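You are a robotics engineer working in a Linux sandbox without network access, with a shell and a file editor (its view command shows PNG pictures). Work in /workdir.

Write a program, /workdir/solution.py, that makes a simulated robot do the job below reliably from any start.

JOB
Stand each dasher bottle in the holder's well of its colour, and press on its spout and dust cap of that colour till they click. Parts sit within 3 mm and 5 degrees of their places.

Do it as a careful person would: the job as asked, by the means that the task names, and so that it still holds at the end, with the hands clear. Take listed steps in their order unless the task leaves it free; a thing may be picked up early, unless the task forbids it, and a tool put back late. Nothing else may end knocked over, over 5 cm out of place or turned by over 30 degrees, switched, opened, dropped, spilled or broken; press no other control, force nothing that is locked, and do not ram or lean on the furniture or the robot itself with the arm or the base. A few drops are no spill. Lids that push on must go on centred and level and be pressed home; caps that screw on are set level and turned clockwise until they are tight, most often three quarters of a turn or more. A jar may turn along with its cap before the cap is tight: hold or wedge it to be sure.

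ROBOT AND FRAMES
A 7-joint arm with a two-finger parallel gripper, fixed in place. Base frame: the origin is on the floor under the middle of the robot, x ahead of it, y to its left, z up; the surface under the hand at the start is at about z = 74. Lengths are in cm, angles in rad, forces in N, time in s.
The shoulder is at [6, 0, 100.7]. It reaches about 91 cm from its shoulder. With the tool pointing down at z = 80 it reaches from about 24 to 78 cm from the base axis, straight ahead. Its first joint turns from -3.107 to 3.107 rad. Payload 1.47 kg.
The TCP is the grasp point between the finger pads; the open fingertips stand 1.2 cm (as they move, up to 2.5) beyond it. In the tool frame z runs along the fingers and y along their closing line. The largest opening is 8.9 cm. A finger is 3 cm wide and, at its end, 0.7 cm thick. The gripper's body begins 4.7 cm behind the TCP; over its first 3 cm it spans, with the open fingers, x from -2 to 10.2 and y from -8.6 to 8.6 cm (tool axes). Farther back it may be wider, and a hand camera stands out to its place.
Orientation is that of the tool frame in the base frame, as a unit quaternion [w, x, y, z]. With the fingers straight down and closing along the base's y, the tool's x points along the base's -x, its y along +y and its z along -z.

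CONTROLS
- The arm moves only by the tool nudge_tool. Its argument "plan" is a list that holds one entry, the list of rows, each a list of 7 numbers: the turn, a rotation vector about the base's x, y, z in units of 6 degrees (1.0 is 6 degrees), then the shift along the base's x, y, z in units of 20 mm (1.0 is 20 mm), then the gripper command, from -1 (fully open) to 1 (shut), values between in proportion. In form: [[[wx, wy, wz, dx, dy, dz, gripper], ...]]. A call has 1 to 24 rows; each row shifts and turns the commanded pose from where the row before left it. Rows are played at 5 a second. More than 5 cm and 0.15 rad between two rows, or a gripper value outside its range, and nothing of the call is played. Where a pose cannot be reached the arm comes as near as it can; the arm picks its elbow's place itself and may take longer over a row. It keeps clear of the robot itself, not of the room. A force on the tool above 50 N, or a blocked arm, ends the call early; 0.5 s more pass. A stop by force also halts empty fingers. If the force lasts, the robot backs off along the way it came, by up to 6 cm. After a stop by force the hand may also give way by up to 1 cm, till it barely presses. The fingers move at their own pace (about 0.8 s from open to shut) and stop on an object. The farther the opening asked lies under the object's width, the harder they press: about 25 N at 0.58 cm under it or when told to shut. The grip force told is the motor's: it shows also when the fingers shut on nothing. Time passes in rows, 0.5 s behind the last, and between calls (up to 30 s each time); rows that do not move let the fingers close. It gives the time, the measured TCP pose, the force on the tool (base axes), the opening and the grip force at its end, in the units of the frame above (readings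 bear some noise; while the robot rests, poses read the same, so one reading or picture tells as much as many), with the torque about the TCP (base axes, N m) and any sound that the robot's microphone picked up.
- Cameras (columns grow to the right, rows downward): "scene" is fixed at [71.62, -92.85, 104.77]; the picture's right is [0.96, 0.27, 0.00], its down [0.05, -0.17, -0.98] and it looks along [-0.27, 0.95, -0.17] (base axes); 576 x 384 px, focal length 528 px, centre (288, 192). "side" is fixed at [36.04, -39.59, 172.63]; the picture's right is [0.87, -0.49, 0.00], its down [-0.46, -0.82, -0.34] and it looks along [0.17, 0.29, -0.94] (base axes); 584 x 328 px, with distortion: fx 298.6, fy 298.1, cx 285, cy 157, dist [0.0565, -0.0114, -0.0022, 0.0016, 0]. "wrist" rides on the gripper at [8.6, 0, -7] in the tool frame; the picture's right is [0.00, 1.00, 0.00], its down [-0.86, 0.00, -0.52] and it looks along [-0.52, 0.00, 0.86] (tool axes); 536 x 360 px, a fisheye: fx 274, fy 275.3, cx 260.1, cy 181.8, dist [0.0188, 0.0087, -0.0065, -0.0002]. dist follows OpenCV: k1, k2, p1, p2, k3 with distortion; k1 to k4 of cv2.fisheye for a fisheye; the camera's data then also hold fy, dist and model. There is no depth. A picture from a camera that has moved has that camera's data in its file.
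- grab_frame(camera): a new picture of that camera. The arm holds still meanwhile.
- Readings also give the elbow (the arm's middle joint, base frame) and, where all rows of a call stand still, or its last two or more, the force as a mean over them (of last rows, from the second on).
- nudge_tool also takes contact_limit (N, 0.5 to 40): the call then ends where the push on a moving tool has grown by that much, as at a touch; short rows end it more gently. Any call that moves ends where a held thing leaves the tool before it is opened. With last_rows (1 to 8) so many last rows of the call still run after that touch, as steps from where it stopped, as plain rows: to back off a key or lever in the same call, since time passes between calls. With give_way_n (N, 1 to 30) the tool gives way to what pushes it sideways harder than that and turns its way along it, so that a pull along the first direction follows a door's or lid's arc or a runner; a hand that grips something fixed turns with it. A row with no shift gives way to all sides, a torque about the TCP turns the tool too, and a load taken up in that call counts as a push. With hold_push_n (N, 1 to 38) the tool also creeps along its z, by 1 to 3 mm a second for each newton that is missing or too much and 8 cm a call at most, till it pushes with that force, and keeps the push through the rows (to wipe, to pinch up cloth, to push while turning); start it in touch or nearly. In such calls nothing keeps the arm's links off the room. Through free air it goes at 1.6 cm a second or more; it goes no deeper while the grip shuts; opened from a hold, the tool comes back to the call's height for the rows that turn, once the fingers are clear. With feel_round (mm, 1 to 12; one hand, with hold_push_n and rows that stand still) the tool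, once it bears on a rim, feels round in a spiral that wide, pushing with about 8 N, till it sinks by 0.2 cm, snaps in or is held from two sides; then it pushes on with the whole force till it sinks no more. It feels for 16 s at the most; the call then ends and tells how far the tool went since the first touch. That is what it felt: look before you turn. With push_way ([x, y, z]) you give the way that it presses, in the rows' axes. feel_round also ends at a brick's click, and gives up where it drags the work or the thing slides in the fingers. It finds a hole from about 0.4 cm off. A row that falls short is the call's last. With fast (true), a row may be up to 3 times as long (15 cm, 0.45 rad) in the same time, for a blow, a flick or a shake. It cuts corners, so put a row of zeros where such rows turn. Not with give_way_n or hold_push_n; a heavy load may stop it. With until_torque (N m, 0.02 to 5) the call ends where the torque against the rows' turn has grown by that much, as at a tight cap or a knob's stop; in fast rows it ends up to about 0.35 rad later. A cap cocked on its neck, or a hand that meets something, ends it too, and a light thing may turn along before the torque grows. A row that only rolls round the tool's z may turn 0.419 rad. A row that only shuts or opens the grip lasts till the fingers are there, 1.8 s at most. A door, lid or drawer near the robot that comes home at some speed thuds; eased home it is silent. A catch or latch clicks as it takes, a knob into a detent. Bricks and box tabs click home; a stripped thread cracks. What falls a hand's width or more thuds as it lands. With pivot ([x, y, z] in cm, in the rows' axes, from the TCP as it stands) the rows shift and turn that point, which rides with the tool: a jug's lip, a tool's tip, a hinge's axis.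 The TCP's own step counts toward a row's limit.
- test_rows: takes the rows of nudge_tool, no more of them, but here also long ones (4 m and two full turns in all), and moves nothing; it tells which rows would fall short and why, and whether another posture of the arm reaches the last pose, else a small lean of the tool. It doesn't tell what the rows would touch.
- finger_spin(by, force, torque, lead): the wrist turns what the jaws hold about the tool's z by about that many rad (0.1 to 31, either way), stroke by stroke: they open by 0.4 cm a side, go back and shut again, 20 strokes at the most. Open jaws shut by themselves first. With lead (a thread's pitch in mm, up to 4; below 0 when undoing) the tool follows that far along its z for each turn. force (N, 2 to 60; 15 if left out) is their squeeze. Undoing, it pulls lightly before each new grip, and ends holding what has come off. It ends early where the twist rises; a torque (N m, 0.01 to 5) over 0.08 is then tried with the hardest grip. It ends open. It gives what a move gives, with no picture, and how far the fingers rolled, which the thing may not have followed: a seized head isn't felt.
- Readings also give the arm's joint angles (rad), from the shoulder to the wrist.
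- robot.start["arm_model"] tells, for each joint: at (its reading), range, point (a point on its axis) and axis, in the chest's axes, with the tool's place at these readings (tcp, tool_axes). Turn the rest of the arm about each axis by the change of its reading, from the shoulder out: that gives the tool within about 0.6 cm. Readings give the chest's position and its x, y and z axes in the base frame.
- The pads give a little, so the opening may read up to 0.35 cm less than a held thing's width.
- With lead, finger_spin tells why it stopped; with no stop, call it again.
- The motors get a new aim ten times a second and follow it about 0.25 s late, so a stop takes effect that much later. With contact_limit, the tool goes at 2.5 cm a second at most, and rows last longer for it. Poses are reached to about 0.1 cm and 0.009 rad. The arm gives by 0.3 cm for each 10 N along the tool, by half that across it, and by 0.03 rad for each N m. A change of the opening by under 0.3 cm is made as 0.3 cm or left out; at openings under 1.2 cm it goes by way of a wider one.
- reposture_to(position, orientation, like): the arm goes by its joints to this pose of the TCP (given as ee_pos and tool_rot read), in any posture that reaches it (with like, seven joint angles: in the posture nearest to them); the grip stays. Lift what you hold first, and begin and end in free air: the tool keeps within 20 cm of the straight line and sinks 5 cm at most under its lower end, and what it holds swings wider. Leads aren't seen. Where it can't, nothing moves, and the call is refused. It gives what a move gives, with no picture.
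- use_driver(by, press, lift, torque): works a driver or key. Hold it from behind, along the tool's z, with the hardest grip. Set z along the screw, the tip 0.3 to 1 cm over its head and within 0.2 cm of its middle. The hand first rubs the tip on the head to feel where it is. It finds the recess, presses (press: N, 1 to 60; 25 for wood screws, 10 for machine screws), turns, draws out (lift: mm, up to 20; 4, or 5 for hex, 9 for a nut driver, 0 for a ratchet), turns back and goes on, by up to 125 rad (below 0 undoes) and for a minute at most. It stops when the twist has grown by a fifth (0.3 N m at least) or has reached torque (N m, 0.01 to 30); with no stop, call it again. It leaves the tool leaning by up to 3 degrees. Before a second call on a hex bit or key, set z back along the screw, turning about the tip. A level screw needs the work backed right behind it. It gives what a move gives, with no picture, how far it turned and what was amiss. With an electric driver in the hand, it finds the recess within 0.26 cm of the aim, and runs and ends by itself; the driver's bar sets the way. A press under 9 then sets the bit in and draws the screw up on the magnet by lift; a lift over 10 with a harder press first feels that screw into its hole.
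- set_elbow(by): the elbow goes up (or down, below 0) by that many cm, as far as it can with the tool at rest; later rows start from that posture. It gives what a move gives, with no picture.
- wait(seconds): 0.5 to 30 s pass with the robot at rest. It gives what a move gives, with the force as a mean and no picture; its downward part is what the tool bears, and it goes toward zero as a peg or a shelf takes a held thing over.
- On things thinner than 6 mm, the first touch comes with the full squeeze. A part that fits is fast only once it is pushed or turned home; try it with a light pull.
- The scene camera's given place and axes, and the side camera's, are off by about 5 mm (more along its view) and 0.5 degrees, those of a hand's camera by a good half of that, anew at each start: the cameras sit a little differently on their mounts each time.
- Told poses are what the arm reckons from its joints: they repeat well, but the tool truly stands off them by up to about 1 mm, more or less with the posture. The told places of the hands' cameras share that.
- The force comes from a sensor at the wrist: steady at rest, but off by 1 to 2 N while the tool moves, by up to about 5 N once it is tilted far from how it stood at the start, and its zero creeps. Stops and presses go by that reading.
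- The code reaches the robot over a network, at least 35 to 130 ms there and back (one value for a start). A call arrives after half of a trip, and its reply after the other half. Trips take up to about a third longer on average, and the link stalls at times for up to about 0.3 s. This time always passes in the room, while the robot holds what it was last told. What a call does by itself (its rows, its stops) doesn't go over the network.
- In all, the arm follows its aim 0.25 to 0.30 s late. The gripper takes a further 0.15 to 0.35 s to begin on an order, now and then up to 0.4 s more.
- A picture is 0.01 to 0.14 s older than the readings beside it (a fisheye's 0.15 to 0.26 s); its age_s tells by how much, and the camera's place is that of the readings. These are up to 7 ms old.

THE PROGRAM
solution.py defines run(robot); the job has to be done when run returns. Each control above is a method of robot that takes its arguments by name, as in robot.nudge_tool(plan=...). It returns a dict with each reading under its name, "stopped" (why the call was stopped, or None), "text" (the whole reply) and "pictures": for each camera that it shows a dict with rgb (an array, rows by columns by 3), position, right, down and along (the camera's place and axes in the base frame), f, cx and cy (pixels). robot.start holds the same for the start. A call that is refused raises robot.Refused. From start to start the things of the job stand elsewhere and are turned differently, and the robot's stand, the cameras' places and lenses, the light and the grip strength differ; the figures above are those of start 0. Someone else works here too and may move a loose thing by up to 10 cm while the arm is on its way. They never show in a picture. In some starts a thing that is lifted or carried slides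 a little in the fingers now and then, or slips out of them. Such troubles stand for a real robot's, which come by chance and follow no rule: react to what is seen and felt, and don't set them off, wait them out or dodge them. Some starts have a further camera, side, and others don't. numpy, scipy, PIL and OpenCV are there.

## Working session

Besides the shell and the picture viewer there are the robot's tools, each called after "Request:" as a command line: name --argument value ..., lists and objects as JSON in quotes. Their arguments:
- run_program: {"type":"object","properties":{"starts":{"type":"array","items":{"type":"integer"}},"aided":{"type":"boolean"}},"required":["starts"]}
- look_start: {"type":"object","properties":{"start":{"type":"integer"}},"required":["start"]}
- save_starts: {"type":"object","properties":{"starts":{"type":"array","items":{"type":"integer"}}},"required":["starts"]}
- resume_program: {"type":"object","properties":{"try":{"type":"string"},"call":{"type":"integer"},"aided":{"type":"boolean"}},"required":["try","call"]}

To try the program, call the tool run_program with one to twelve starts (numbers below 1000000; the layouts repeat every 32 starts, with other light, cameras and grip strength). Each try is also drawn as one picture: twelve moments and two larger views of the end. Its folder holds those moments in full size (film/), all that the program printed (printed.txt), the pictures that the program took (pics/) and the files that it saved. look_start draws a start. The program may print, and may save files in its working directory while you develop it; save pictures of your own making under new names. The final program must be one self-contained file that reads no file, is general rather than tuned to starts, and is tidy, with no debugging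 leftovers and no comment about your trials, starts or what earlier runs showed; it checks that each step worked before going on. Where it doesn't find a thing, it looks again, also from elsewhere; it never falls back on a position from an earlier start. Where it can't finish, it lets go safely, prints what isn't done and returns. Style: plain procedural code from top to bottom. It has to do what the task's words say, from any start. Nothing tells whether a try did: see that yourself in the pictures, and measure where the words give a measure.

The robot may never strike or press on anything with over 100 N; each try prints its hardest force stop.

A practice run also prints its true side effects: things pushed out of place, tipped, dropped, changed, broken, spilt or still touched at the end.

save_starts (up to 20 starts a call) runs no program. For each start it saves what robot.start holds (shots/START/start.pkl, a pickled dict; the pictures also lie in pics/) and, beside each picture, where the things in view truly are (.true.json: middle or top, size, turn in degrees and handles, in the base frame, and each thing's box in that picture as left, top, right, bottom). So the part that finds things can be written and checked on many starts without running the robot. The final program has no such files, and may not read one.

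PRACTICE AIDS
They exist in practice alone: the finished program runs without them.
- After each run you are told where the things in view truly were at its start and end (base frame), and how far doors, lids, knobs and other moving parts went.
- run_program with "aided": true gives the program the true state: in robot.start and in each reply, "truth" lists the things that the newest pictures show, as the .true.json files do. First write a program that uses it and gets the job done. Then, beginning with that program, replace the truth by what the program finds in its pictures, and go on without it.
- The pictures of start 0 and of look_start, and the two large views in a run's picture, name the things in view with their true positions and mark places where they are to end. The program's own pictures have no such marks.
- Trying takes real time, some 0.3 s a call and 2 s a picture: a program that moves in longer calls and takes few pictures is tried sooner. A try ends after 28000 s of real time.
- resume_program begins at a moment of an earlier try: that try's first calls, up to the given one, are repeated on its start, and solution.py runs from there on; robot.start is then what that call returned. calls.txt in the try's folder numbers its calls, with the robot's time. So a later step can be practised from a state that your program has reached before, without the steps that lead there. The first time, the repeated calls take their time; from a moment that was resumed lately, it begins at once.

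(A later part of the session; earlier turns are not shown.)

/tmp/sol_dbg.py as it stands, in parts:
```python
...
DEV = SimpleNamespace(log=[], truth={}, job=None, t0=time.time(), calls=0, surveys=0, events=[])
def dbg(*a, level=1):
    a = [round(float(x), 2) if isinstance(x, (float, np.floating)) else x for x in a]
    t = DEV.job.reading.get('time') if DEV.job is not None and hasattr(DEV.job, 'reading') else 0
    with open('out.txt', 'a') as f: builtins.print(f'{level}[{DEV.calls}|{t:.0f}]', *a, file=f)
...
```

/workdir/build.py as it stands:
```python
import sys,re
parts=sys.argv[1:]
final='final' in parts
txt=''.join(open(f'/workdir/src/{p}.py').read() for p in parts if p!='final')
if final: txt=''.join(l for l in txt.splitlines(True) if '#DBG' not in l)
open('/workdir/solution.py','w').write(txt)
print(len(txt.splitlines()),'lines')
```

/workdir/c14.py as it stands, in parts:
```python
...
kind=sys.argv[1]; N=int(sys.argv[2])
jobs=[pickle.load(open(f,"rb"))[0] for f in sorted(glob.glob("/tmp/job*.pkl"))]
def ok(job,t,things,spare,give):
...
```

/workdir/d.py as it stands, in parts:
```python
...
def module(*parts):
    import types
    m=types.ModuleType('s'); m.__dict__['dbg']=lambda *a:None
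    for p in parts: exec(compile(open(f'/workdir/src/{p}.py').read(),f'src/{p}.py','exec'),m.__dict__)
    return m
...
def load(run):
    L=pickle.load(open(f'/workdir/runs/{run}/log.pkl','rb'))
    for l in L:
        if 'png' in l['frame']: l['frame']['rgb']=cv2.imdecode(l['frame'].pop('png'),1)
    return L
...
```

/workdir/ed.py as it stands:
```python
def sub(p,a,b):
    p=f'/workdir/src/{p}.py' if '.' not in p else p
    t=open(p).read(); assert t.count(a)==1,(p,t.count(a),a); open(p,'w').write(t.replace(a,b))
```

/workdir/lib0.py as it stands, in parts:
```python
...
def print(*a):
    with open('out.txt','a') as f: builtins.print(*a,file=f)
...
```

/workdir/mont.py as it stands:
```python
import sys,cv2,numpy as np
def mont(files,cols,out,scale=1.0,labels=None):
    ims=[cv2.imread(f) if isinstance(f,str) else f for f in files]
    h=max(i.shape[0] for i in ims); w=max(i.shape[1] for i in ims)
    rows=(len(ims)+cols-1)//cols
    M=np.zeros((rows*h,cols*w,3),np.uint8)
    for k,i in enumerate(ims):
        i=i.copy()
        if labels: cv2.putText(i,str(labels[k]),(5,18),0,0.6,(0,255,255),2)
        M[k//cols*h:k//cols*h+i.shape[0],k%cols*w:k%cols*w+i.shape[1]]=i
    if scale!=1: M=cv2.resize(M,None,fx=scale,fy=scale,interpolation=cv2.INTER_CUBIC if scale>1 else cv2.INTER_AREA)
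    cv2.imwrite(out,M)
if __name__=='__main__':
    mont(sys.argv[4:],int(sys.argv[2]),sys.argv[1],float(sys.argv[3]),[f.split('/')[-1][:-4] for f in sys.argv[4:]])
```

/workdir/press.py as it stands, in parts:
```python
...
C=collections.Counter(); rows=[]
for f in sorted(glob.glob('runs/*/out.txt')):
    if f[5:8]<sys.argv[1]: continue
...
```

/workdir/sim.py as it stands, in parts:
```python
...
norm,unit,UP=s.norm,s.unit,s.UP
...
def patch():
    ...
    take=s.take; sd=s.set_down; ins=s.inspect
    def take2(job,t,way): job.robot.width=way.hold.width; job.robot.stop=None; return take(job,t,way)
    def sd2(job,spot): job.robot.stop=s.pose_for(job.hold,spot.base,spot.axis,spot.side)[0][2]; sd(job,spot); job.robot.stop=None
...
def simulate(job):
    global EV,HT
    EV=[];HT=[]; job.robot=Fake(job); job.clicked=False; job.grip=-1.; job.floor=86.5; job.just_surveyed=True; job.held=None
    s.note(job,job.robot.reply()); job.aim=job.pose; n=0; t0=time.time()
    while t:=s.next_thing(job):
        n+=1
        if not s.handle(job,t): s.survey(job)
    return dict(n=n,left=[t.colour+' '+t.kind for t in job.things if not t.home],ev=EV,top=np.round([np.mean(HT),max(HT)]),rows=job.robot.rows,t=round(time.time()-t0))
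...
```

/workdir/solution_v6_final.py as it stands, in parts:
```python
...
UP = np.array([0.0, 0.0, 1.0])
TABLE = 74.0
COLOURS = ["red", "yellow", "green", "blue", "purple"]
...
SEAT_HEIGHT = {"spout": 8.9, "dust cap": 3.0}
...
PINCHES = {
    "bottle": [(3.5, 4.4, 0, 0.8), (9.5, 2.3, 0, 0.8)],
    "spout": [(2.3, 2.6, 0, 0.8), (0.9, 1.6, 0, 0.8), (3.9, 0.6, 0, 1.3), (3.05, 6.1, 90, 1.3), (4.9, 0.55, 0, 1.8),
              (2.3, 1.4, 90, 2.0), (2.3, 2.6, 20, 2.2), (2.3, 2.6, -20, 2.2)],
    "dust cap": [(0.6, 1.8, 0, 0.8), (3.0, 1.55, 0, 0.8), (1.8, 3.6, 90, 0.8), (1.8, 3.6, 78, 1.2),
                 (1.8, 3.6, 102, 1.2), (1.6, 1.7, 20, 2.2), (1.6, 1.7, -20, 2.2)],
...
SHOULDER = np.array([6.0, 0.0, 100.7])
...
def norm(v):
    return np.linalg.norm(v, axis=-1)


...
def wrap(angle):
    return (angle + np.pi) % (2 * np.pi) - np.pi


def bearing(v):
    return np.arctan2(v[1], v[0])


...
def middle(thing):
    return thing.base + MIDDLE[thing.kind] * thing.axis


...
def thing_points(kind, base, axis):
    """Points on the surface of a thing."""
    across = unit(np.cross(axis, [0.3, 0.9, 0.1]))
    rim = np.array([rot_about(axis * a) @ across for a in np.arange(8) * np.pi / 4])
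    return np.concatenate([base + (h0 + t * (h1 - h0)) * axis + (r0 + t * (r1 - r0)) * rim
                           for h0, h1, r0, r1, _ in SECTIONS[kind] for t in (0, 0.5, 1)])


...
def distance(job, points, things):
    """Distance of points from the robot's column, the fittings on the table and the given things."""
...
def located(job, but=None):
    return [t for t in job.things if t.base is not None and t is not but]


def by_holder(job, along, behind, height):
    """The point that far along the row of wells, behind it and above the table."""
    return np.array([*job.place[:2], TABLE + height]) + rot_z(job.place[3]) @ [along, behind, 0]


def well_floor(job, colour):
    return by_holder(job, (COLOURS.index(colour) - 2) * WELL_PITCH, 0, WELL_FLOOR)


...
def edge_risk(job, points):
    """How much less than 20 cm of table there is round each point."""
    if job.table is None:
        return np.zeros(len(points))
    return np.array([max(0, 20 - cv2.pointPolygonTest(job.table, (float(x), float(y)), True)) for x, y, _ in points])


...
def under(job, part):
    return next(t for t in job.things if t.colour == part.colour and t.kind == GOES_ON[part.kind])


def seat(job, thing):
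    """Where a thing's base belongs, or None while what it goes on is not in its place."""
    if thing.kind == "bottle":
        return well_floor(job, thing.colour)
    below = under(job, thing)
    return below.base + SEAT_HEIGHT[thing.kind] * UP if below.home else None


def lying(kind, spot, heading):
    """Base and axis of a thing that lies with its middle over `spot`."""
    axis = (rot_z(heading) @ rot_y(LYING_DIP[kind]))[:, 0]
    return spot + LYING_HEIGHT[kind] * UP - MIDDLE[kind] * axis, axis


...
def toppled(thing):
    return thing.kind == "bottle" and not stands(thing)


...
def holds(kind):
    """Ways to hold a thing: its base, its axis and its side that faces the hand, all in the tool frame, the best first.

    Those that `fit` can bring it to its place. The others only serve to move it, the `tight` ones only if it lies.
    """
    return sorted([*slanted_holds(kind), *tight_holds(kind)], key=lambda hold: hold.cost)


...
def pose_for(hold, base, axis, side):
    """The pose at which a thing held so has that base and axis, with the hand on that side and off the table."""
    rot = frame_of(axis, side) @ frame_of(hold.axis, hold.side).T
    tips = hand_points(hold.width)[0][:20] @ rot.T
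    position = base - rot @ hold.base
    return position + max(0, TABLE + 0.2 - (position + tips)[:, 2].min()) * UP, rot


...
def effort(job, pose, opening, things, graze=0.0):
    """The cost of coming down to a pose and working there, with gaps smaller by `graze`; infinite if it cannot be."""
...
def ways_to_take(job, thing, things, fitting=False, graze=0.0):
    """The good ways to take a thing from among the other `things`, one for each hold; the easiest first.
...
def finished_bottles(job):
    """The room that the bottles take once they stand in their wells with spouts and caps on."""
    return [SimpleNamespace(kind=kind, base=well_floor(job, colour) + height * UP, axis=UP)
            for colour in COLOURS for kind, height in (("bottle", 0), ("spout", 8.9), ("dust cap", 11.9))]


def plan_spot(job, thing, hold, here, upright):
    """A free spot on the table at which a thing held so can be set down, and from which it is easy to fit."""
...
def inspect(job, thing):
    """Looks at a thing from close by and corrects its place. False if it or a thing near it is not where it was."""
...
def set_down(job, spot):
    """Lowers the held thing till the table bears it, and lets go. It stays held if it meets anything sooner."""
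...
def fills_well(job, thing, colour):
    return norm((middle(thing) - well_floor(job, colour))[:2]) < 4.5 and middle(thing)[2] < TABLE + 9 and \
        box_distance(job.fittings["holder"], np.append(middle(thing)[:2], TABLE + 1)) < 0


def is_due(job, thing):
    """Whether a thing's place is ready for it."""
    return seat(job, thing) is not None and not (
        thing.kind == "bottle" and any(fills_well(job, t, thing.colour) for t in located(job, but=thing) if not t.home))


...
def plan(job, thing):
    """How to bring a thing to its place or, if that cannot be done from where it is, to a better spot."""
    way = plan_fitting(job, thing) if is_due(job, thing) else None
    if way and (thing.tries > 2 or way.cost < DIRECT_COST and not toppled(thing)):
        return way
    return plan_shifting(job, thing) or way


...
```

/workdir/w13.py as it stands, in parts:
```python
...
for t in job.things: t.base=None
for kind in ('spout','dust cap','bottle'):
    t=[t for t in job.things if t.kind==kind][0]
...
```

```bash
cd /workdir; export OMP_NUM_THREADS=1; ls /tmp/job*.pkl | tr '\n' ' '; cat > w14.py <<'E'
"""parts dropped at random round finished bottles: is there a way?"""
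from d import *
import copy
s=module('p1','p2','p3','p4','p5','p6'); norm,unit,UP=s.norm,s.unit,s.UP; s.dbg=lambda *a,**k:None
half=int(sys.argv[1]); rng=np.random.default_rng(half); res=[]
for f in sorted(glob.glob('/tmp/job*.pkl'))[half::2]:
    job,T=pickle.load(open(f,'rb'))
    for t in job.things: t.base=None
    fin=s.finished_bottles(job); n=0
    while n<70:
        a,b,h=rng.uniform(-26,26),rng.uniform(-17,21),rng.uniform(0,2*np.pi); kind=rng.choice(['spout','dust cap'])
        t=SimpleNamespace(kind=kind,failed=[]); t.base,t.axis=s.lying(kind,s.by_holder(job,a,b,0),h)
        if s.distance(job,s.thing_points(kind,t.base,t.axis),[]).min()<0 or s.edge_risk(job,t.base[None])[0]>19: continue
        n+=1; t0=time.time(); w=s.ways_to_take(job,t,fin); c=w[0].cost if w else np.inf
        c0=c
        if not w: w0=s.ways_to_take(job,t,[]); c0=w0[0].cost if w0 else np.inf
        res.append((f,kind,a,b,h,norm((t.base-s.SHOULDER)[:2]),c,c0))
pickle.dump(res,open(f'/tmp/w14_{half}.pkl','wb'))
E
time (python3 w14.py 0 & python3 w14.py 1; wait); python3 - <<'E'
import pickle,numpy as np
R=sum((pickle.load(open(f'/tmp/w14_{h}.pkl','rb')) for h in (0,1)),[])
print(len(R),'none',sum(r[6]==np.inf for r in R),'none even bare',sum(r[7]==np.inf for r in R),'cost>4.5',sum(4.5<r[6]<np.inf for r in R))
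for r in R:
    if r[6]==np.inf: print(r[0][8:-4],r[1][:5],*np.round([r[2],r[3],np.degrees(r[4]),r[5],r[7]],1))
E
```

```text
/tmp/job0.pkl /tmp/job1.pkl /tmp/job10.pkl /tmp/job11.pkl /tmp/job12.pkl /tmp/job14.pkl /tmp/job15.pkl /tmp/job17.pkl /tmp/job18.pkl /tmp/job3.pkl /tmp/job4.pkl /tmp/job5.pkl /tmp/job8.pkl 910 none 35 none even bare 2 cost>4.5 18
12 dust  13.3 5.6 194.1 65.0 2.3
15 dust  6.1 5.6 38.0 67.6 6.2
15 dust  18.8 11.9 125.2 81.4 1.7
15 dust  19.4 16.2 171.8 86.6 8.7
15 dust  22.2 15.2 349.4 85.8 inf
15 dust  20.9 5.5 326.1 78.2 1.5
15 dust  23.7 16.8 341.1 88.2 inf
15 spout 21.8 10.1 119.9 81.7 2.2
15 dust  8.1 19.8 23.1 81.1 1.2
15 dust  24.6 4.7 146.2 80.8 1.5
15 dust  21.1 -2.1 332.6 72.7 1.8
15 spout 22.5 15.7 139.7 87.2 3.4
15 spout 5.2 20.4 254.3 83.9 0.0
15 dust  18.0 14.0 170.5 84.0 1.7
18 dust  -10.6 -5.5 164.7 42.5 8.1
4 dust  -2.8 5.2 156.4 59.0 8.2
8 dust  -15.1 5.6 350.6 47.7 1.6
8 dust  19.8 21.0 91.2 80.5 1.9
1 dust  -13.4 -7.2 26.3 48.0 7.9
1 dust  -5.1 -5.8 304.9 48.9 8.1
14 spout 25.3 17.4 191.6 83.3 0.0
17 dust  -17.7 17.4 333.8 80.5 1.5
17 spout 1.2 5.5 300.2 64.9 3.3
3 dust  16.7 14.2 138.9 78.6 1.5
3 dust  17.9 -4.4 38.4 66.9 1.7
3 dust  23.0 0.5 44.4 73.8 0.4
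3 spout 17.2 18.9 84.5 80.1 0.6
3 spout 21.8 15.5 49.9 80.8 0.3
3 spout 20.7 2.6 119.8 74.6 1.4
5 dust  23.3 3.8 163.1 78.6 0.1
5 dust  20.9 4.4 94.3 74.9 1.6
5 dust  24.3 10.7 199.6 83.8 0.0
5 dust  21.9 2.3 151.7 76.4 1.8
5 spout 24.3 12.2 91.7 81.7 2.3
5 dust  11.6 6.6 87.9 68.4 1.2
real	1m17.525s
user	2m30.974s
sys	0m0.164s
```

```bash
cd /workdir; export OMP_NUM_THREADS=1; cat > w15.py <<'E'
from d import *
s=module('p1','p2','p3','p4','p5','p6'); norm,unit,UP=s.norm,s.unit,s.UP; s.dbg=lambda *a,**k:None
mode=sys.argv[1]
if 'a' in mode:
    s.PINCHES['spout']+=[(2.3,2.6,40,2.6),(2.3,2.6,-40,2.6)]
    s.PINCHES['dust cap']+=[(1.7,1.7,40,2.6),(1.7,1.7,-40,2.6),(1.8,3.6,62,2.4),(1.8,3.6,118,2.4)]
if 'b' in mode:
    s.PINCHES['spout']+=[(3.05,6.1,72,2.6),(3.05,6.1,108,2.6)]
R=sum((pickle.load(open(f'/tmp/w14_{h}.pkl','rb')) for h in (0,1)),[])
R=[r for r in R if r[6]>4.5]+[('/tmp/job14.pkl','spout',None,None,np.radians(h),0,np.inf,0) for h in (-55,35,125,215)]
print({k:len(s.holds(k)) for k in s.SECTIONS})
left=0
for f,kind,a,b,h,d,c,c0 in R:
    job,T=pickle.load(open(f,'rb'))
    for t in job.things: t.base=None
    t=SimpleNamespace(kind=kind,failed=[]); t.base,t.axis=s.lying(kind,s.by_holder(job,a,b,0) if a else np.array([91.2,-3.8,74]),h)
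    t0=time.time(); w=s.ways_to_take(job,t,s.finished_bottles(job)); left+=not w
    if c==np.inf and (not w or not a): print(f[8:-4],kind[:5],*np.round([a or 0,b or 0,np.degrees(h),d,c0],1),w[0].hold.label+f' {w[0].cost:.1f}' if w else 'NONE',round(time.time()-t0,1))
print('left',left)
E
python3 w15.py ab | cut -c1-120
```

```text
{'bottle': 88, 'spout': 468, 'dust cap': 244}
12 dust  13.3 5.6 194.1 65.0 2.3 NONE 1.5
15 dust  6.1 5.6 38.0 67.6 6.2 NONE 1.6
15 dust  18.8 11.9 125.2 81.4 1.7 NONE 1.8
15 dust  19.4 16.2 171.8 86.6 8.7 NONE 1.6
15 dust  22.2 15.2 349.4 85.8 inf NONE 1.6
15 dust  20.9 5.5 326.1 78.2 1.5 NONE 1.5
15 dust  23.7 16.8 341.1 88.2 inf NONE 1.4
15 spout 21.8 10.1 119.9 81.7 2.2 NONE 3.3
15 dust  8.1 19.8 23.1 81.1 1.2 NONE 1.6
15 dust  24.6 4.7 146.2 80.8 1.5 NONE 1.8
15 spout 22.5 15.7 139.7 87.2 3.4 NONE 2.8
15 spout 5.2 20.4 254.3 83.9 0.0 NONE 2.6
15 dust  18.0 14.0 170.5 84.0 1.7 NONE 1.4
18 dust  -10.6 -5.5 164.7 42.5 8.1 NONE 1.1
4 dust  -2.8 5.2 156.4 59.0 8.2 NONE 1.4
8 dust  -15.1 5.6 350.6 47.7 1.6 NONE 1.1
1 dust  -13.4 -7.2 26.3 48.0 7.9 NONE 1.2
1 dust  -5.1 -5.8 304.9 48.9 8.1 NONE 1.6
17 spout 1.2 5.5 300.2 64.9 3.3 NONE 3.4
3 dust  17.9 -4.4 38.4 66.9 1.7 NONE 1.4
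3 spout 17.2 18.9 84.5 80.1 0.6 NONE 3.0
3 spout 21.8 15.5 49.9 80.8 0.3 NONE 3.4
3 spout 20.7 2.6 119.8 74.6 1.4 NONE 3.2
5 dust  20.9 4.4 94.3 74.9 1.6 NONE 1.6
5 dust  24.3 10.7 199.6 83.8 0.0 NONE 1.8
5 dust  21.9 2.3 151.7 76.4 1.8 NONE 1.7
5 spout 24.3 12.2 91.7 81.7 2.3 NONE 3.5
5 dust  11.6 6.6 87.9 68.4 1.2 NONE 1.6
14 spout 0.0 0.0 -55.0 0.0 0.0 NONE 2.9
14 spout 0.0 0.0 35.0 0.0 0.0 NONE 2.7
14 spout 0.0 0.0 125.0 0.0 0.0 NONE 2.9
14 spout 0.0 0.0 215.0 0.0 0.0 NONE 2.9
left 32
```

```bash
cd /workdir; grep -c "SLIPPED OUT" runs/0[12]*/out.txt | grep -v ":0" | sed 's/runs\///; s/\/out.txt//' | tr '\n' ' '; echo; ls -d runs/0[12]*/ | wc -l; grep -l "slipped out" runs/*/printed.txt | tr '\n' ' '
```

```text
010_start0:1 011_start3:1 011_start4:1 013_start12:1 014_start13:1 014_start7:1 017_start8:1 018_start35:1 018_start46:1 019_start34:1 019_start38:1 019_start40:3 019_start43:1 019_start48:1 022_start71:1 023_start76:1 
110
runs/025_start23/printed.txt runs/025_start26/printed.txt runs/030_start206/printed.txt 
```

```bash
cd /workdir; export OMP_NUM_THREADS=1; rm -rf src_v6; cp -r src src_v6; cat > e6.py <<'E'
from ed import sub
sub('p1','''DIRECT_COST = 4.5
''','''DIRECT_COST = 4.5
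STUCK_COST = 9.0
''')
sub('p4','''def seat(job, thing):
    """Where a thing's base belongs, or None while what it goes on is not in its place."""
    if thing.kind == "bottle":
        return well_floor(job, thing.colour)
    below = under(job, thing)
    return below.base + SEAT_HEIGHT[thing.kind] * UP if below.home else None
''','''def seat(job, thing):
    """Where a thing's base belongs, or None while what it goes on is not in its place."""
    if thing.kind == "bottle":
        return well_floor(job, thing.colour)
    below = under(job, thing)
    return below.base + SEAT_HEIGHT[thing.kind] * UP if below.home and seat(job, below) is not None else None


def carry_along(job):
    """Keeps the parts that have been pressed on with their bottles."""
    for part in (t for t in job.things if t.home and t.kind != "bottle"):
        below = under(job, part)
        part.base, part.axis = None if below.base is None else below.base + SEAT_HEIGHT[part.kind] * below.axis, below.axis
''')
E
grep -n "thing.base, thing.axis = centre" -B4 -A3 src/p6.py
```

```text
183-                thing.home = press_home(job, thing, side)
184-            if thing.home:
185-                centre = np.append(well_floor(job, thing.colour)[:2], target[2])
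186-                off = (job.pose[0] + job.pose[1] @ job.hold.base - centre) * [1, 1, 0]
187:                thing.base, thing.axis = centre + min(norm(off), 0.2) * unit(off), UP
188-                let_go(job)
189-            elif job.held:
190-                move(job, raised(job.pose, RIM_HEIGHT[thing.kind] + 2.5), step=1)
```

```bash
cd /workdir; export OMP_NUM_THREADS=1; cat > e6.py <<'E'
from ed import sub
sub('p1','''DIRECT_COST = 4.5
''','''DIRECT_COST = 4.5
STUCK_COST = 9.0
MOST_TRIES = 8
''')
sub('p4','''    return below.base + SEAT_HEIGHT[thing.kind] * UP if below.home else None
''','''    return below.base + SEAT_HEIGHT[thing.kind] * UP if below.home and seat(job, below) is not None else None


def put(job, thing, base, axis):
    """Notes where a thing is (None while that is not known), and with it the parts that are pressed on it."""
    thing.base, thing.axis = base, axis
    for part in job.things:
        if part.home and part.kind != "bottle" and under(job, part) is thing:
            put(job, part, None if base is None else base + SEAT_HEIGHT[part.kind] * axis, axis)
''')
sub('p4','''    for thing in loose:
        thing.base = None
''','''    for thing in loose:
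        put(job, thing, None, UP)
''')
sub('p4','''            thing.base, thing.axis = best.base, best.axis
            thing.match''','''            put(job, thing, best.base, best.axis)
            thing.match''')
sub('p4','''                part.base, part.axis = best.base, best.axis
''','''                put(job, part, best.base, best.axis)
''')
sub('p4','''    for top in {t.colour: t for t in job.things if t.home and t.kind != "bottle"}.values():
''','''    parts = [t for t in job.things if t.home and t.kind != "bottle" and seat(job, t) is not None]
    for top in {t.colour: t for t in parts}.values():
''')
sub('p5','''    next_holds = [h''','''    if thing is job.aside:
        drawbacks += 20 * (abs(wrap(bearing((job.spots - SHOULDER).T) - bearing(here - SHOULDER))) < 0.35)
    next_holds = [h''')
sub('p6','''    thing.base, thing.axis = seen.base, seen.axis
    return not any(''','''    put(job, thing, seen.base, seen.axis)
    return not any(''')
sub('p6','''        thing.base, thing.axis = seen.base, seen.axis
        return False
''','''        put(job, thing, seen.base, seen.axis)
        return False
''')
sub('p6','''    thing.base = thing.base + trust * (seen.base - thing.base)
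    thing.axis = unit(thing.axis + trust * (seen.axis - thing.axis))
''','''    put(job, thing, thing.base + trust * (seen.base - thing.base), unit(thing.axis + trust * (seen.axis - thing.axis)))
''')
sub('p6','''            job.held, thing.base = thing, None
''','''            job.held, thing.home = thing, False
            put(job, thing, None, thing.axis)
''')
sub('p6','''            job.held.base, job.held.axis = spot.base, spot.axis
''','''            put(job, job.held, spot.base, spot.axis)
''')
sub('p6','''                thing.base, thing.axis = centre + min(norm(off), 0.2) * unit(off), UP
''','''                put(job, thing, centre + min(norm(off), 0.2) * unit(off), UP)
''')
sub('p6','''    return seat(job, thing) is not None and not (
''','''    return seat(job, thing) is not None and thing is not job.aside and not (
''')
sub('p6','''def gets_shut_in(job, thing):
    """Whether a part is hard to get at once the bottles are finished, and easier now."""
    later = min((way.cost for way in ways_to_take(job, thing, finished_bottles(job))), default=np.inf)
    return later > 3 and any(way.cost < later - 0.7 for way in ways_to_take(job, thing, located(job, but=thing)))
''','''def cost_to_take(job, thing, things):
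    return min((way.cost for way in ways_to_take(job, thing, things)), default=np.inf)


def gets_shut_in(job, thing):
    """Whether a part is hard to get at once the bottles are finished, and easier now."""
    later = cost_to_take(job, thing, finished_bottles(job))
    return later > 3 and cost_to_take(job, thing, located(job, but=thing)) < later - 0.7


def bottle_in_way(job, thing):
    """The bottle that has to stand aside for a thing that cannot be got at, now or later; None if there is none."""
    others = located(job, but=thing)
    if any(cost_to_take(job, thing, things) < STUCK_COST for things in (finished_bottles(job), others)):
        return None
    bottles = [t for t in others if t.kind == "bottle" and t.tries < MOST_TRIES - 2]
    for bottle in sorted(bottles, key=lambda t: norm(middle(t) - middle(thing))):
        others = [t for t in others if t is not bottle and not (t.home and t.colour == bottle.colour)]
        if cost_to_take(job, thing, others) < STUCK_COST - 1:
            return bottle
    return None
''')
sub('p6','''    First come those that fill a well, have toppled or would be shut in; then kind by kind, the easiest first.
    """
    loose = [t for t in located(job) if not t.home and t.tries < 8]
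    first = [t for t in loose
             if any(fills_well(job, t, c) for c in COLOURS) and not (t.kind == "bottle" and is_due(job, t))]
    for thing in first + [t for t in loose if toppled(t) or (t.kind != "bottle" and gets_shut_in(job, t))]:
        if plan(job, thing):
            return thing
''','''    First come those that fill a well, have toppled, would be shut in or have to stand aside; then kind by kind, the
    easiest first.
    """
    loose = [t for t in located(job) if not t.home and t.tries < MOST_TRIES]
    job.aside = next(filter(None, (bottle_in_way(job, t) for t in loose if t.kind != "bottle" or toppled(t))), None)
    first = [t for t in loose
             if any(fills_well(job, t, c) for c in COLOURS) and not (t.kind == "bottle" and is_due(job, t))]
    first += [t for t in loose if toppled(t) or (t.kind != "bottle" and gets_shut_in(job, t))]
    for thing in first + [job.aside]:
        if thing and plan(job, thing):
            return thing
''')
sub('p6','''    if not inspect(job, thing) and not trusted:
''','''    if not (thing.home or inspect(job, thing) or trusted):
''')
sub('p6','''fittings={}, held=None, clicked=False''','''fittings={}, held=None, aside=None, clicked=False''')
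E
python3 e6.py; sed -i 's/job.just_surveyed=True; job.held=None/job.just_surveyed=True; job.held=None; job.aside=None/; s/def take2(job,t,way): job.robot.width/def take2(job,t,way): job.robot.cur=t; job.robot.width/' sim.py
cat > w16.py <<'E'
"""stuck parts among finished bottles: kinematic run"""
import sim
from sim import *
R=sum((pickle.load(open(f'/tmp/w14_{h}.pkl','rb')) for h in (0,1)),[])
R=[('/tmp/job14.pkl','spout',None,None,np.radians(h),0,np.inf,0) for h in (-55,35)]+[r for r in R if r[6]==np.inf]
for k,(f,kind,a,b,h,d,c,c0) in list(enumerate(R))[int(sys.argv[1])::int(sys.argv[2])]:
    job,T=pickle.load(open(f,'rb'))
    for t,p in zip(sorted(job.things,key=lambda t:s.COLOURS.index(t.colour)),s.finished_bottles(job)): t.base,t.axis,t.home,t.tries=p.base,UP,True,1
    me=[t for t in job.things if t.colour=='blue' and t.kind==kind][0]
    me.home=False; me.base,me.axis=s.lying(kind,s.by_holder(job,a,b,0) if a else np.array([91.2,-3.8,74]),h)
    if kind=='spout':
        cap=[t for t in job.things if t.colour=='blue' and t.kind=='dust cap'][0]; cap.home=False; cap.base,cap.axis=s.lying('dust cap',s.by_holder(job,8,-16,0),1.)
    r=simulate(job); print(k,f[8:-4],kind[:5],*np.round([a or 0,b or 0,d,c0],1),r['n'],r['left'],*r['ev'],r['t'],flush=True)
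E
time (python3 w16.py 0 2 > /tmp/o0 2>&1 & python3 w16.py 1 2 > /tmp/o1 2>&1; wait); cat /tmp/o0 /tmp/o1 | sort -n | sed 's/site //g; s/turn /t/g; s/lean /l/g; s/across /a/g; s/slant /s/g' | cut -c1-200
```

```text
                                                                                                                 ~~~^^^^
                                                                                                                 ~~~^^^^
    r=simulate(job); print(k,f[8:-4],kind[:5],*np.round([a or 0,b or 0,d,c0],1),r['n'],r['left'],*r['ev'],r['t'],flush=True)
    r=simulate(job); print(k,f[8:-4],kind[:5],*np.round([a or 0,b or 0,d,c0],1),r['n'],r['left'],*r['ev'],r['t'],flush=True)
    retdict(n=n,left=[t.colour+' '+t.kind for t in job.things if not t.home],ev=EV,top=np.round([np.mean(HT),max(HT)]),rows=job.robot.rows,t=round(time.time()-t0))
    retdict(n=n,left=[t.colour+' '+t.kind for t in job.things if not t.home],ev=EV,top=np.round([np.mean(HT),max(HT)]),rows=job.robot.rows,t=round(time.time()-t0))
  File "/workdir/sim.py", line 64, in simulate
  File "/workdir/sim.py", line 64, in simulate
  File "/workdir/w16.py", line 13, in <module>
  File "/workdir/w16.py", line 13, in <module>
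  ret = ret.dtype.type(ret / rcount)
  ret = ret.dtype.type(ret / rcount)
  ret_methods._mean(a, axis=axis, dtype=dtype,
  ret_methods._mean(a, axis=axis, dtype=dtype,
numpy/_core/_methods.py:144: RuntimeWarning: invalid value encountered in scalar divide
numpy/_core/_methods.py:144: RuntimeWarning: invalid value encountered in scalar divide
numpy/_core/fromnumeric.py:3860: RuntimeWarning: Mean of empty slice.
numpy/_core/fromnumeric.py:3860: RuntimeWarning: Mean of empty slice.
0 14 spout 0 0 0 0 5 [] gb:s-30|1.1 bs:2.3 t20 l55 a-0.55|4.4 31
Traceback (most recent call last):
Traceback (most recent call last):
ValueError: max() iterable argument is empty
ValueError: max() iterable argument is empty
1 14 spout 0 0 0 0 5 [] pb:s60|0.3 bs:2.3 t0 l55 a-0.55|2.5 35
2 12 dust  13.3 5.6 65.0 2.3 4 [] pb:s60|0.3 bd:1.8 t258 l0 a-0.55|3.7 22
3 15 dust  6.1 5.6 67.6 6.2 4 [] bb:s30|0.8 bd:3.0 t0 l15 a-1.05|6.2 18
4 15 dust  18.8 11.9 81.4 1.7 6 [] gb:s30|1.3 bb:s60|0.1 bd:1.8 t270 l30 a-1.05|2.7 31
real	1m35.663s
user	2m36.302s
sys	0m0.250s
```

```bash
cd /workdir; export OMP_NUM_THREADS=1; sed -i 's/top=np.round(\[np.mean(HT),max(HT)\])/top=np.round([np.mean(HT or [0]),max(HT or [0])])/' sim.py; (python3 w16.py 0 2 > /tmp/o0 2>&1 & python3 w16.py 1 2 > /tmp/o1 2>&1; wait); cat /tmp/o0 /tmp/o1 | sort -n | sed 's/site //g; s/turn /t/g; s/lean /l/g; s/across /a/g; s/slant /s/g' | cut -c1-170
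```

```text
0 14 spout 0 0 0 0 5 [] gb:s-30|1.1 bs:2.3 t20 l55 a-0.55|4.4 29
The blue bottle did not go into its place.
1 14 spout 0 0 0 0 5 [] pb:s60|0.3 bs:2.3 t0 l55 a-0.55|2.5 32
2 12 dust  13.3 5.6 65.0 2.3 4 [] pb:s60|0.3 bd:1.8 t258 l0 a-0.55|3.7 19
3 15 dust  6.1 5.6 67.6 6.2 4 [] bb:s30|0.8 bd:3.0 t0 l15 a-1.05|6.2 17
4 15 dust  18.8 11.9 81.4 1.7 6 [] gb:s30|1.3 bb:s60|0.1 bd:1.8 t270 l30 a-1.05|2.7 30
5 15 dust  19.4 16.2 86.6 8.7 0 ['blue dust cap'] 10
6 15 dust  22.2 15.2 85.8 inf 0 ['blue dust cap'] 10
7 15 dust  20.9 5.5 78.2 1.5 4 [] pb:s60|0.4 bd:1.8 t90 l30 a-1.05|1.5 22
8 15 dust  23.7 16.8 88.2 inf 0 ['blue dust cap'] 10
9 15 spout 21.8 10.1 81.7 2.2 5 [] pb:s60|0.4 bs:2.3 t90 l-30 a1.05|5.0 37
10 15 dust  8.1 19.8 81.1 1.2 6 ['blue dust cap'] rb:s60|0.3 rb:s60|0.3 rb:s60|0.3 102
11 15 dust  24.6 4.7 80.8 1.5 4 [] pb:s60|0.4 bd:1.8 t270 l30 a-1.05|1.5 25
12 15 dust  21.1 -2.1 72.7 1.8 4 [] pb:s60|0.4 bd:3.0 t0 l30 a-1.05|2.3 21
13 15 spout 22.5 15.7 87.2 3.4 10 ['blue spout', 'blue dust cap'] gb:s-30|1.2 bb:s0|0.0 pb:s60|0.3 bb:s0|0.0 bb:s0|0.0 157
14 15 spout 5.2 20.4 83.9 0.0 4 [] gb:s-30|1.2 19
15 15 dust  18.0 14.0 84.0 1.7 7 [] bb:s30|0.8 pb:s60|0.2 bd:1.8 t270 l42 a-1.05|1.7 route [46.15 51.14 91.16] NO ROUTE route [45.9  50.94 91.16] NO ROUTE route [45.6  50
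16 18 dust  -10.6 -5.5 42.5 8.1 0 ['blue dust cap'] 8
17 4 dust  -2.8 5.2 59.0 8.2 0 ['blue dust cap'] 9
18 8 dust  -15.1 5.6 47.7 1.6 4 [] rb:s60|0.4 bd:1.8 t102 l0 a-0.55|1.6 19
19 8 dust  19.8 21.0 80.5 1.9 4 [] pb:s60|0.4 bd:0.6 t0 l42 a-1.05|2.5 19
20 1 dust  -13.4 -7.2 48.0 7.9 6 [] yb:s60|5.3 rb:s60|0.3 bd:1.8 t78 l0 a0.55|7.9 HIT -0.1 HIT -0.1 34
21 1 dust  -5.1 -5.8 48.9 8.1 0 ['blue dust cap'] 9
22 14 spout 25.3 17.4 83.3 0.0 4 [] pb:s60|0.3 27
23 17 dust  -17.7 17.4 80.5 1.5 6 [] yb:s60|5.1 rb:s60|0.1 bd:1.8 t90 l30 a-1.05|1.5 29
24 17 spout 1.2 5.5 64.9 3.3 5 [] gb:s30|1.1 bs:2.3 t90 l0 a-1.05|3.9 26
25 3 dust  16.7 14.2 78.6 1.5 6 [] gb:s-30|1.2 bb:s60|0.3 bd:1.8 t270 l30 a-1.05|1.5 36
26 3 dust  17.9 -4.4 66.9 1.7 4 [] pb:s60|0.4 bd:1.8 t270 l15 a-0.55|1.7 20
27 3 dust  23.0 0.5 73.8 0.4 4 [] pb:s60|0.4 bd:s120|0.4 26
28 3 spout 17.2 18.9 80.1 0.6 3 [] bs:2.3 t-20 l30 a0|2.6 12
29 3 spout 21.8 15.5 80.8 0.3 3 [] bs:2.3 t-20 l30 a0|2.8 14
30 3 spout 20.7 2.6 74.6 1.4 5 [] pb:s60|0.4 bs:3.05 t270 l15 a0|1.4 27
31 5 dust  23.3 3.8 78.6 0.1 4 [] pb:s60|0.4 bd:1.8 t270 l30 a-1.05|2.9 26
32 5 dust  20.9 4.4 74.9 1.6 4 [] pb:s60|0.4 bd:s120|1.7 28
33 5 dust  24.3 10.7 83.8 0.0 6 [] gb:s-30|1.2 bb:s60|0.3 bd:1.6 t200 l30 a-1.05|7.8 34
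34 5 dust  21.9 2.3 76.4 1.8 3 [] pb:s60|0.4 19
35 5 spout 24.3 12.2 81.7 2.3 5 [] pb:s60|0.4 bs:2.3 t-20 l42 a-1.05|3.6 42
36 5 dust  11.6 6.6 68.4 1.2 4 [] pb:s60|0.4 bd:3.0 t0 l15 a-1.05|3.0 22
```

```bash
cd /workdir; export OMP_NUM_THREADS=1; cat > e7.py <<'E'
from ed import sub
sub('p5','''        drawbacks += 20 * (abs(wrap(bearing((job.spots - SHOULDER).T) - bearing(here - SHOULDER))) < 0.35)
''','''        drawbacks += 20 * (abs(wrap(bearing((job.spots - SHOULDER).T) - bearing(job.stuck.base - SHOULDER))) < 0.4)
''')
sub('p6','''    job.aside = next(filter(None, (bottle_in_way(job, t) for t in loose if t.kind != "bottle" or toppled(t))), None)
''','''    blocked = ((t, bottle_in_way(job, t)) for t in loose if t.kind != "bottle" or toppled(t))
    job.stuck, job.aside = next((pair for pair in blocked if pair[1]), (None, None))
''')
E
python3 e7.py; sed -i 's/list(enumerate(R))\[int(sys.argv\[1\])::int(sys.argv\[2\])\]/[e for e in enumerate(R) if str(e[0]) in sys.argv[1:]]/' w16.py; (python3 w16.py 0 10 15 20 4 > /tmp/o0 2>&1 & python3 w16.py 1 13 23 25 33 > /tmp/o1 2>&1; wait); cat /tmp/o0 /tmp/o1 | sort -n | sed 's/site //g; s/turn /t/g; s/lean /l/g; s/across /a/g; s/slant /s/g' | cut -c1-170; grep -n "job = SimpleNamespace" -A2 src/p6.py; cat src/x5.py | head -30
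```

```text
0 14 spout 0 0 0 0 5 [] gb:s-30|1.1 bs:2.3 t20 l55 a-0.55|4.4 27
1 14 spout 0 0 0 0 5 [] pb:s60|0.3 bs:2.3 t0 l55 a-0.55|2.5 31
4 15 dust  18.8 11.9 81.4 1.7 6 [] gb:s30|1.3 bb:s60|0.1 bd:1.8 t270 l30 a-1.05|2.7 35
10 15 dust  8.1 19.8 81.1 1.2 6 ['blue dust cap'] rb:s60|0.3 rb:s60|0.3 rb:s60|0.3 106
13 15 spout 22.5 15.7 87.2 3.4 6 ['blue spout', 'blue dust cap'] gb:s-30|1.2 route [23.74 62.54 89.06] NO ROUTE gb:s-30|1.2 route [23.74 62.54 89.06] NO ROUTE gb:s-30|1.2
15 15 dust  18.0 14.0 84.0 1.7 6 [] bb:s30|0.8 pb:s60|0.2 bd:1.8 t270 l42 a-1.05|1.7 30
20 1 dust  -13.4 -7.2 48.0 7.9 6 [] yb:s60|5.3 rb:s60|0.3 bd:1.8 t78 l0 a0.55|7.9 HIT -0.1 HIT -0.1 29
23 17 dust  -17.7 17.4 80.5 1.5 6 [] yb:s60|5.1 rb:s60|0.1 bd:1.8 t90 l30 a-1.05|1.5 26
25 3 dust  16.7 14.2 78.6 1.5 6 [] gb:s-30|1.2 bb:s60|0.3 bd:1.8 t270 l30 a-1.05|1.5 34
33 5 dust  24.3 10.7 83.8 0.0 6 [] gb:s-30|1.2 bb:s60|0.3 bd:1.6 t200 l30 a-1.05|7.8 33
330:    job = SimpleNamespace(robot=robot, things=things, fittings={}, held=None, aside=None, clicked=False, grip=-1.0,
331-                          correction=np.zeros(6), floor=TABLE + 30, table=None, leaning=[], just_surveyed=False)
332-    job.robot = Spy(robot); DEV.job = job  #DBG

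_feel = feel_for_seat
def feel_for_seat(job, target, side):
    ok = _feel(job, target, side)
    if ok and job.held.kind == 'spout' and not job.clicked and job.held.colour in ('red', 'blue'):
        dbg('STAGED release', level=0)
        job.held = None
        set_opening(job, job.hold.width + 1)
        return False
    return ok
```

```bash
cd /workdir; export OMP_NUM_THREADS=1; sed -i 's/^import sim$/import sim, os; sim.VERB=int(os.environ.get("V",0))/' w16.py; (V=2 python3 w16.py 10 > /tmp/o0 2>&1 & V=2 python3 w16.py 13 > /tmp/o1 2>&1; wait); grep -v travel /tmp/o0 | head -8 | cut -c1-170; grep -v travel /tmp/o1 | head -6 | cut -c1-170
```

```text
   PLAN red bottle slant 60 w=4.4 open=6.2 cost=0.3 SHIFT to [57.46 40.01 74.  ] cost 0.1
   route [56.09 39.22 83.87] (26, array([95., 98., 93., 93., 93., 92., 92.]))
   PLAN red bottle slant 60 w=4.4 open=6.2 cost=0.5
   route [23.76 50.93 85.97] (25, array([92., 92., 92., 92., 93., 98., 95.]))
   PLAN red bottle slant 60 w=4.4 open=6.2 cost=0.3 SHIFT to [57.46 40.01 74.  ] cost 0.1
   route [56.09 39.22 83.87] (26, array([95., 98., 93., 93., 93., 92., 92.]))
   PLAN red bottle slant 60 w=4.4 open=6.2 cost=0.5
   route [23.76 50.93 85.97] (25, array([92., 92., 92., 92., 93., 98., 95.]))
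   PLAN green bottle slant -30 w=2.3 open=4.1 cost=1.2 SHIFT to [24.98 62.54 74.  ] cost 0.1
   route [23.74 62.54 89.06] NO ROUTE
   route [39.55 51.41 90.06] (5, array([98., 98.]))
   PLAN green bottle slant -30 w=2.3 open=4.1 cost=1.2 SHIFT to [24.98 62.54 74.  ] cost 0.1
   route [23.74 62.54 89.06] NO ROUTE
   route [39.55 51.41 90.06] (5, array([98., 98.]))
```

```bash
cd /workdir; export OMP_NUM_THREADS=1; cat > e8.py <<'E'
from ed import sub
sub('p6','''    for spot in (way.spot, origin):
        if job.held and spot:
            set_down(job, spot)
''','''    if job.held and way.spot:
        set_down(job, way.spot)
    if job.held:
        thing.failed.append((way.hold, way.side))
        set_down(job, origin)
''')
sub('p6','''fittings={}, held=None, aside=None, clicked=False, grip=-1.0,
                          correction=np.zeros(6), floor=TABLE + 30, table=None, leaning=[], just_surveyed=False)''','''fittings={}, table=None, correction=np.zeros(6),
                          floor=TABLE + 30, grip=-1.0, held=None, clicked=False, stuck=None, aside=None, leaning=[],
                          just_surveyed=False)''')
E
python3 e8.py; cat > w17.py <<'E'
from sim import *
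R=sum((pickle.load(open(f'/tmp/w14_{h}.pkl','rb')) for h in (0,1)),[])
f,kind,a,b,h,d,c,c0=[r for r in R if r[6]==np.inf][8]
job,T=pickle.load(open(f,'rb')); job.aside=None
for t,p in zip(sorted(job.things,key=lambda t:s.COLOURS.index(t.colour)),s.finished_bottles(job)): t.base,t.axis,t.home,t.tries=p.base,UP,True,1
me=[t for t in job.things if t.colour=='blue' and t.kind==kind][0]
me.home=False; me.base,me.axis=s.lying(kind,s.by_holder(job,a,b,0),h); print(a,b,me.base)
for gone in (['red'],['red','yellow'],['green'],['yellow','green'],s.COLOURS):
    oth=[t for t in s.located(job,but=me) if t.colour not in gone]
    print(gone,[(w.hold.label,round(w.cost,1),bool(s.plan_spot(job,me,w.hold,me.base,False))) for w in s.ways_to_take(job,me,oth)[:3]])
E
python3 w17.py | cut -c1-250
```

```text
8.115523326687232 19.79749786184521 [44.96 71.11 74.95]
['red'] [('slant 130', np.float64(1.2), False), ('slant -130', np.float64(1.3), False), ('site 0.6 turn 0 lean 42 across -1.05', np.float64(1.9), False)]
['red', 'yellow'] [('slant 130', np.float64(1.2), False), ('slant -130', np.float64(1.3), False), ('site 0.6 turn 0 lean 42 across -1.05', np.float64(1.9), False)]
['green'] []
['yellow', 'green'] []
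['red', 'yellow', 'green', 'blue', 'purple'] [('slant 130', np.float64(1.2), False), ('slant -130', np.float64(1.3), False), ('site 0.6 turn 0 lean 42 across -1.05', np.float64(1.9), False)]
```

```bash
cd /workdir; export OMP_NUM_THREADS=1; cat >> w17.py <<'E'
hold=s.ways_to_take(job,me,[])[0].hold; others=s.located(job,but=me); thing=me; here=me.base
drawbacks = (abs(norm(job.spots - s.SHOULDER) - 58) / 8 - np.minimum(s.distance(job, job.spots + UP, others), 5) + s.edge_risk(job, job.spots) / 4 + norm(job.spots - here) / 25)
nh=[h for h in s.holds(kind) if h.fits and not (h.axis[2] < -0.8)][:2]
print(len(job.spots),[h.label for h in nh])
for i in np.argsort(drawbacks)[:60:8]:
    row=[]
    for hd in np.arange(12)*np.pi/6:
        base,axis=s.lying(kind,job.spots[i],hd)
        a=min(s.effort(job,s.pose_for(h,base,axis,UP),h.width+3,others) for h in nh); b=s.effort(job,s.pose_for(hold,base,axis,UP),hold.width+1.4,others)
        row.append(f'{a:.1f}/{b:.1f}'.replace('inf','-'))
    print(job.spots[i][:2],*row)
E
sed -i "s/^for gone in (.*):/for gone in ():/" w17.py; python3 w17.py | cut -c1-250
```

```text
8.115523326687232 19.79749786184521 [44.96 71.11 74.95]
372 ['slant 60', 'slant -60']
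[44.98 62.52] -/- -/- -/- -/- -/- -/- -/- -/- -/- -/- -/- -/-
[37.48 62.53] -/0.2 -/- -/- -/- -/- -/- 0.6/- -/- -/- -/- -/- -/-
[54.98 62.51] -/- -/- -/- -/- -/- -/- -/- -/- -/- -/- -/- -/-
[29.98 62.54] -/0.2 -/- -/- -/- -/- -/- 0.9/- -/- -/- -/- -/- -/-
[62.48 55.  ] -/- -/- -/- -/0.1 -/- -/- -/- -/- -/- 1.1/- -/- -/-
[27.48 62.54] -/0.2 -/- -/- -/- -/- 0.9/- 0.8/- -/- -/- -/- -/- -/1.1
[59.96 45.01] -/- -/0.3 -/0.2 -/0.2 -/0.2 -/- -/- 2.8/- 0.1/- 0.2/- 0.1/- -/-
[62.48 62.5 ] -/- -/- -/- -/- -/- -/- -/- -/- -/- -/- -/- -/-
```

```bash
cd /workdir; export OMP_NUM_THREADS=1; cat > e9.py <<'E'
from ed import sub
sub('p5','''    best = SimpleNamespace(cost=np.inf)
    for i in np.argsort(drawbacks)[:60]:
''','''    best, order = SimpleNamespace(cost=np.inf), np.argsort(drawbacks)
    for i in np.append(order[:60], order[60::4]):
''')
E
python3 e9.py; (python3 w16.py 10 > /tmp/o0 2>&1; python3 sim.py 5 15 >> /tmp/o0 2>&1 ) & (python3 w16.py 13 > /tmp/o1 2>&1;  python3 sim.py 14 3 >> /tmp/o1 2>&1); wait; cat /tmp/o0 /tmp/o1 | sed 's/site //g; s/turn /t/g; s/lean /l/g; s/across /a/g; s/slant /s/g' | cut -c1-260
```

```text
10 15 dust  8.1 19.8 81.1 1.2 4 [] rb:s60|0.3 bd:s130|1.2 33
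 5 20 [] ['rs:s105|0.5', 'pb:s15|0.2', 'rd:1.8 t90 l42 a-1.05|3.4', 'bd:s105|0.3', 'pd:s-105|0.3'] [92. 97.] 1326 52
15 20 [] ['ys:3.05 t270 l55 a-0.55|1.9', 'rd:3.0 t0 l15 a-0.55|1.3', 'gd:0.6 t180 l15 a-1.05|2.0', 'rs:0.9 t0 l15 a1.05|1.4', 'bd:0.6 t180 l-15 a0.55|1.8'] [91. 96.] 1368 101
13 15 spout 22.5 15.7 87.2 3.4 12 [] gb:s-30|1.2 route [23.74 62.54 89.06] NO ROUTE gb:s-30|1.3 route [23.74 62.54 89.06] NO ROUTE gb:s30|1.3 bb:s0|0.0 pb:s60|0.2 pb:s60|0.1 bs:3.05 t270 l55 a-1.05|3.4 101
14 19 [] ['bs:2.3 t270 l0 a1.05|2.7', 'gd:1.8 t270 l0 a0.55|1.4', 'ps:s105|0.4', 'pd:1.8 t90 l0 a0.55|1.5'] [92. 99.] 1339 46
 3 20 [] ['gs:s0|1.3', 'ps:3.05 t90 l-15 a0|1.4', 'rd:s-105|0.4', 'gd:s90|0.3', 'pd:3.0 t180 l0 a0|1.5'] [92. 97.] 1380 46
```

```bash
cd /workdir; cat > src/x6.py <<'E'

_survey = survey
def survey(job, pics=()):
    if not hasattr(DEV, 'init'):
        DEV.init = 1
        for t, p in zip(sorted(job.things, key=lambda t: COLOURS.index(t.colour)), finished_bottles(job)):
            if not (t.colour == 'blue' and t.kind != 'bottle'):
                t.base, t.axis, t.home = p.base, UP, True
    _survey(job, pics)
_next = next_thing
FORCED = ['green', 'purple', 'yellow']
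def next_thing(job):
    t = _next(job)
    if t is None and FORCED and all(t.home for t in job.things):
        c = FORCED.pop(0)
        t = job.aside = next(t for t in job.things if t.kind == 'bottle' and t.colour == c); job.stuck = t
        dbg('STAGED aside', c, level=0)
    return t
E
python3 build.py p1 p2 p3 p4 p5 p6 dev x6; awk 'length>120' src/p[1-6].py | grep -v DBG
```

```text
1541 lines
```

Request:
resume_program --try "030_start206" --call 600 --aided true

```text
start 206: the program ran to its end; ended at 3527 s after 1166 calls; force stops 0; side effects: dasher green spout on the floor; picture: runs/031_start206/film.png
truly, at the start (base frame, cm): red dasher bottle middle [39.1, 8.3, 79.2], turned 29.0 degrees; yellow dasher bottle middle [62.5, 6.4, 79.2], turned -12.0 degrees; green dasher bottle middle [54.1, -19.6, 79.2], turned -21.0 degrees; blue dasher bottle middle [83.3, -6.6, 79.2], turned -50.0 degrees; purple dasher bottle middle [56.7, 15.8, 79.2], turned 79.0 degrees; red spout middle [37.5, -4.9, 75.3], turned 108.0 degrees; red dust cap middle [55.7, 23.4, 74.8], turned 40.0 degrees; yellow spout middle [67.7, 14.7, 75.3], turned -159.0 degrees; yellow dust cap middle [45.1, -7.5, 74.8], turned 3.0 degrees; green spout middle [32.4, 3.7, 75.3], turned 129.0 degrees; green dust cap middle [72.1, -8.8, 75.0], turned 49.0 degrees; blue spout middle [63.5, -11.8, 75.3], turned -148.0 degrees; blue dust cap middle [66.4, -20.1, 74.8], turned 32.0 degrees; purple spout middle [75.9, -1.1, 75.3], turned -161.0 degrees; purple dust cap middle [51.1, -12.8, 74.8], turned -21.0 degrees; dasher bottle leaflet middle [81.9, 25.6, 87.3], turned -45.0 degrees
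truly, at the end (base frame, cm): red dasher bottle middle [32.2, -2.0, 76.1], turned 137.0 degrees; yellow dasher bottle middle [70.6, 1.0, 76.1], turned 63.0 degrees; green dasher bottle middle [57.0, 2.4, 80.2], turned -44.0 degrees; blue dasher bottle middle [61.7, -2.2, 80.2], turned -60.0 degrees; purple dasher bottle middle [66.6, -7.2, 80.2], turned 49.0 degrees; red spout middle [42.8, -10.9, 75.3], turned 62.0 degrees; red dust cap middle [65.6, 16.1, 74.8], turned 38.0 degrees; yellow spout middle [69.0, 15.6, 75.3], turned 33.0 degrees; yellow dust cap middle [52.5, 8.1, 76.8], turned -101.0 degrees; green spout middle [28.9, 4.4, 1.3], turned -57.0 degrees; green dust cap middle [65.4, 8.6, 74.8], turned -179.0 degrees; blue spout middle [61.7, -2.2, 86.9], turned 160.0 degrees; blue dust cap middle [61.7, -2.2, 88.6], turned 63.0 degrees; purple spout middle [77.6, -4.5, 75.3], turned 125.0 degrees; purple dust cap middle [66.4, -7.2, 87.3], turned 155.0 degrees; spout block middle [50.3, -4.1, 75.3], turned -45.0 degrees
The yellow bottle leans.
The red spout was not picked up.
The yellow bottle leans.
The red spout was not picked up.
The yellow bottle leans.
The blue spout did not go into its place.
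The yellow bottle leans.
The green dust cap did not go into its place.
The yellow bottle leans.
The green dust cap did not go into its place.
The yellow bottle leans.
The green dust cap did not go into its place.
The yellow bottle leans.
The green dust cap did not go into its place.
The yellow bottle leans.
The green dust cap did not go into its place.
The yellow bottle leans.
The green dust cap did not go into its place.
The yellow bottle leans.
The green dust cap did not go into its place.
The yellow bottle leans.
The yellow bottle leans.
The yellow bottle leans.
The yellow bottle leans.
The yellow bottle leans.
Not done: red spout, red dust cap, yellow dust cap, green dust cap, yellow bottle may lean
```

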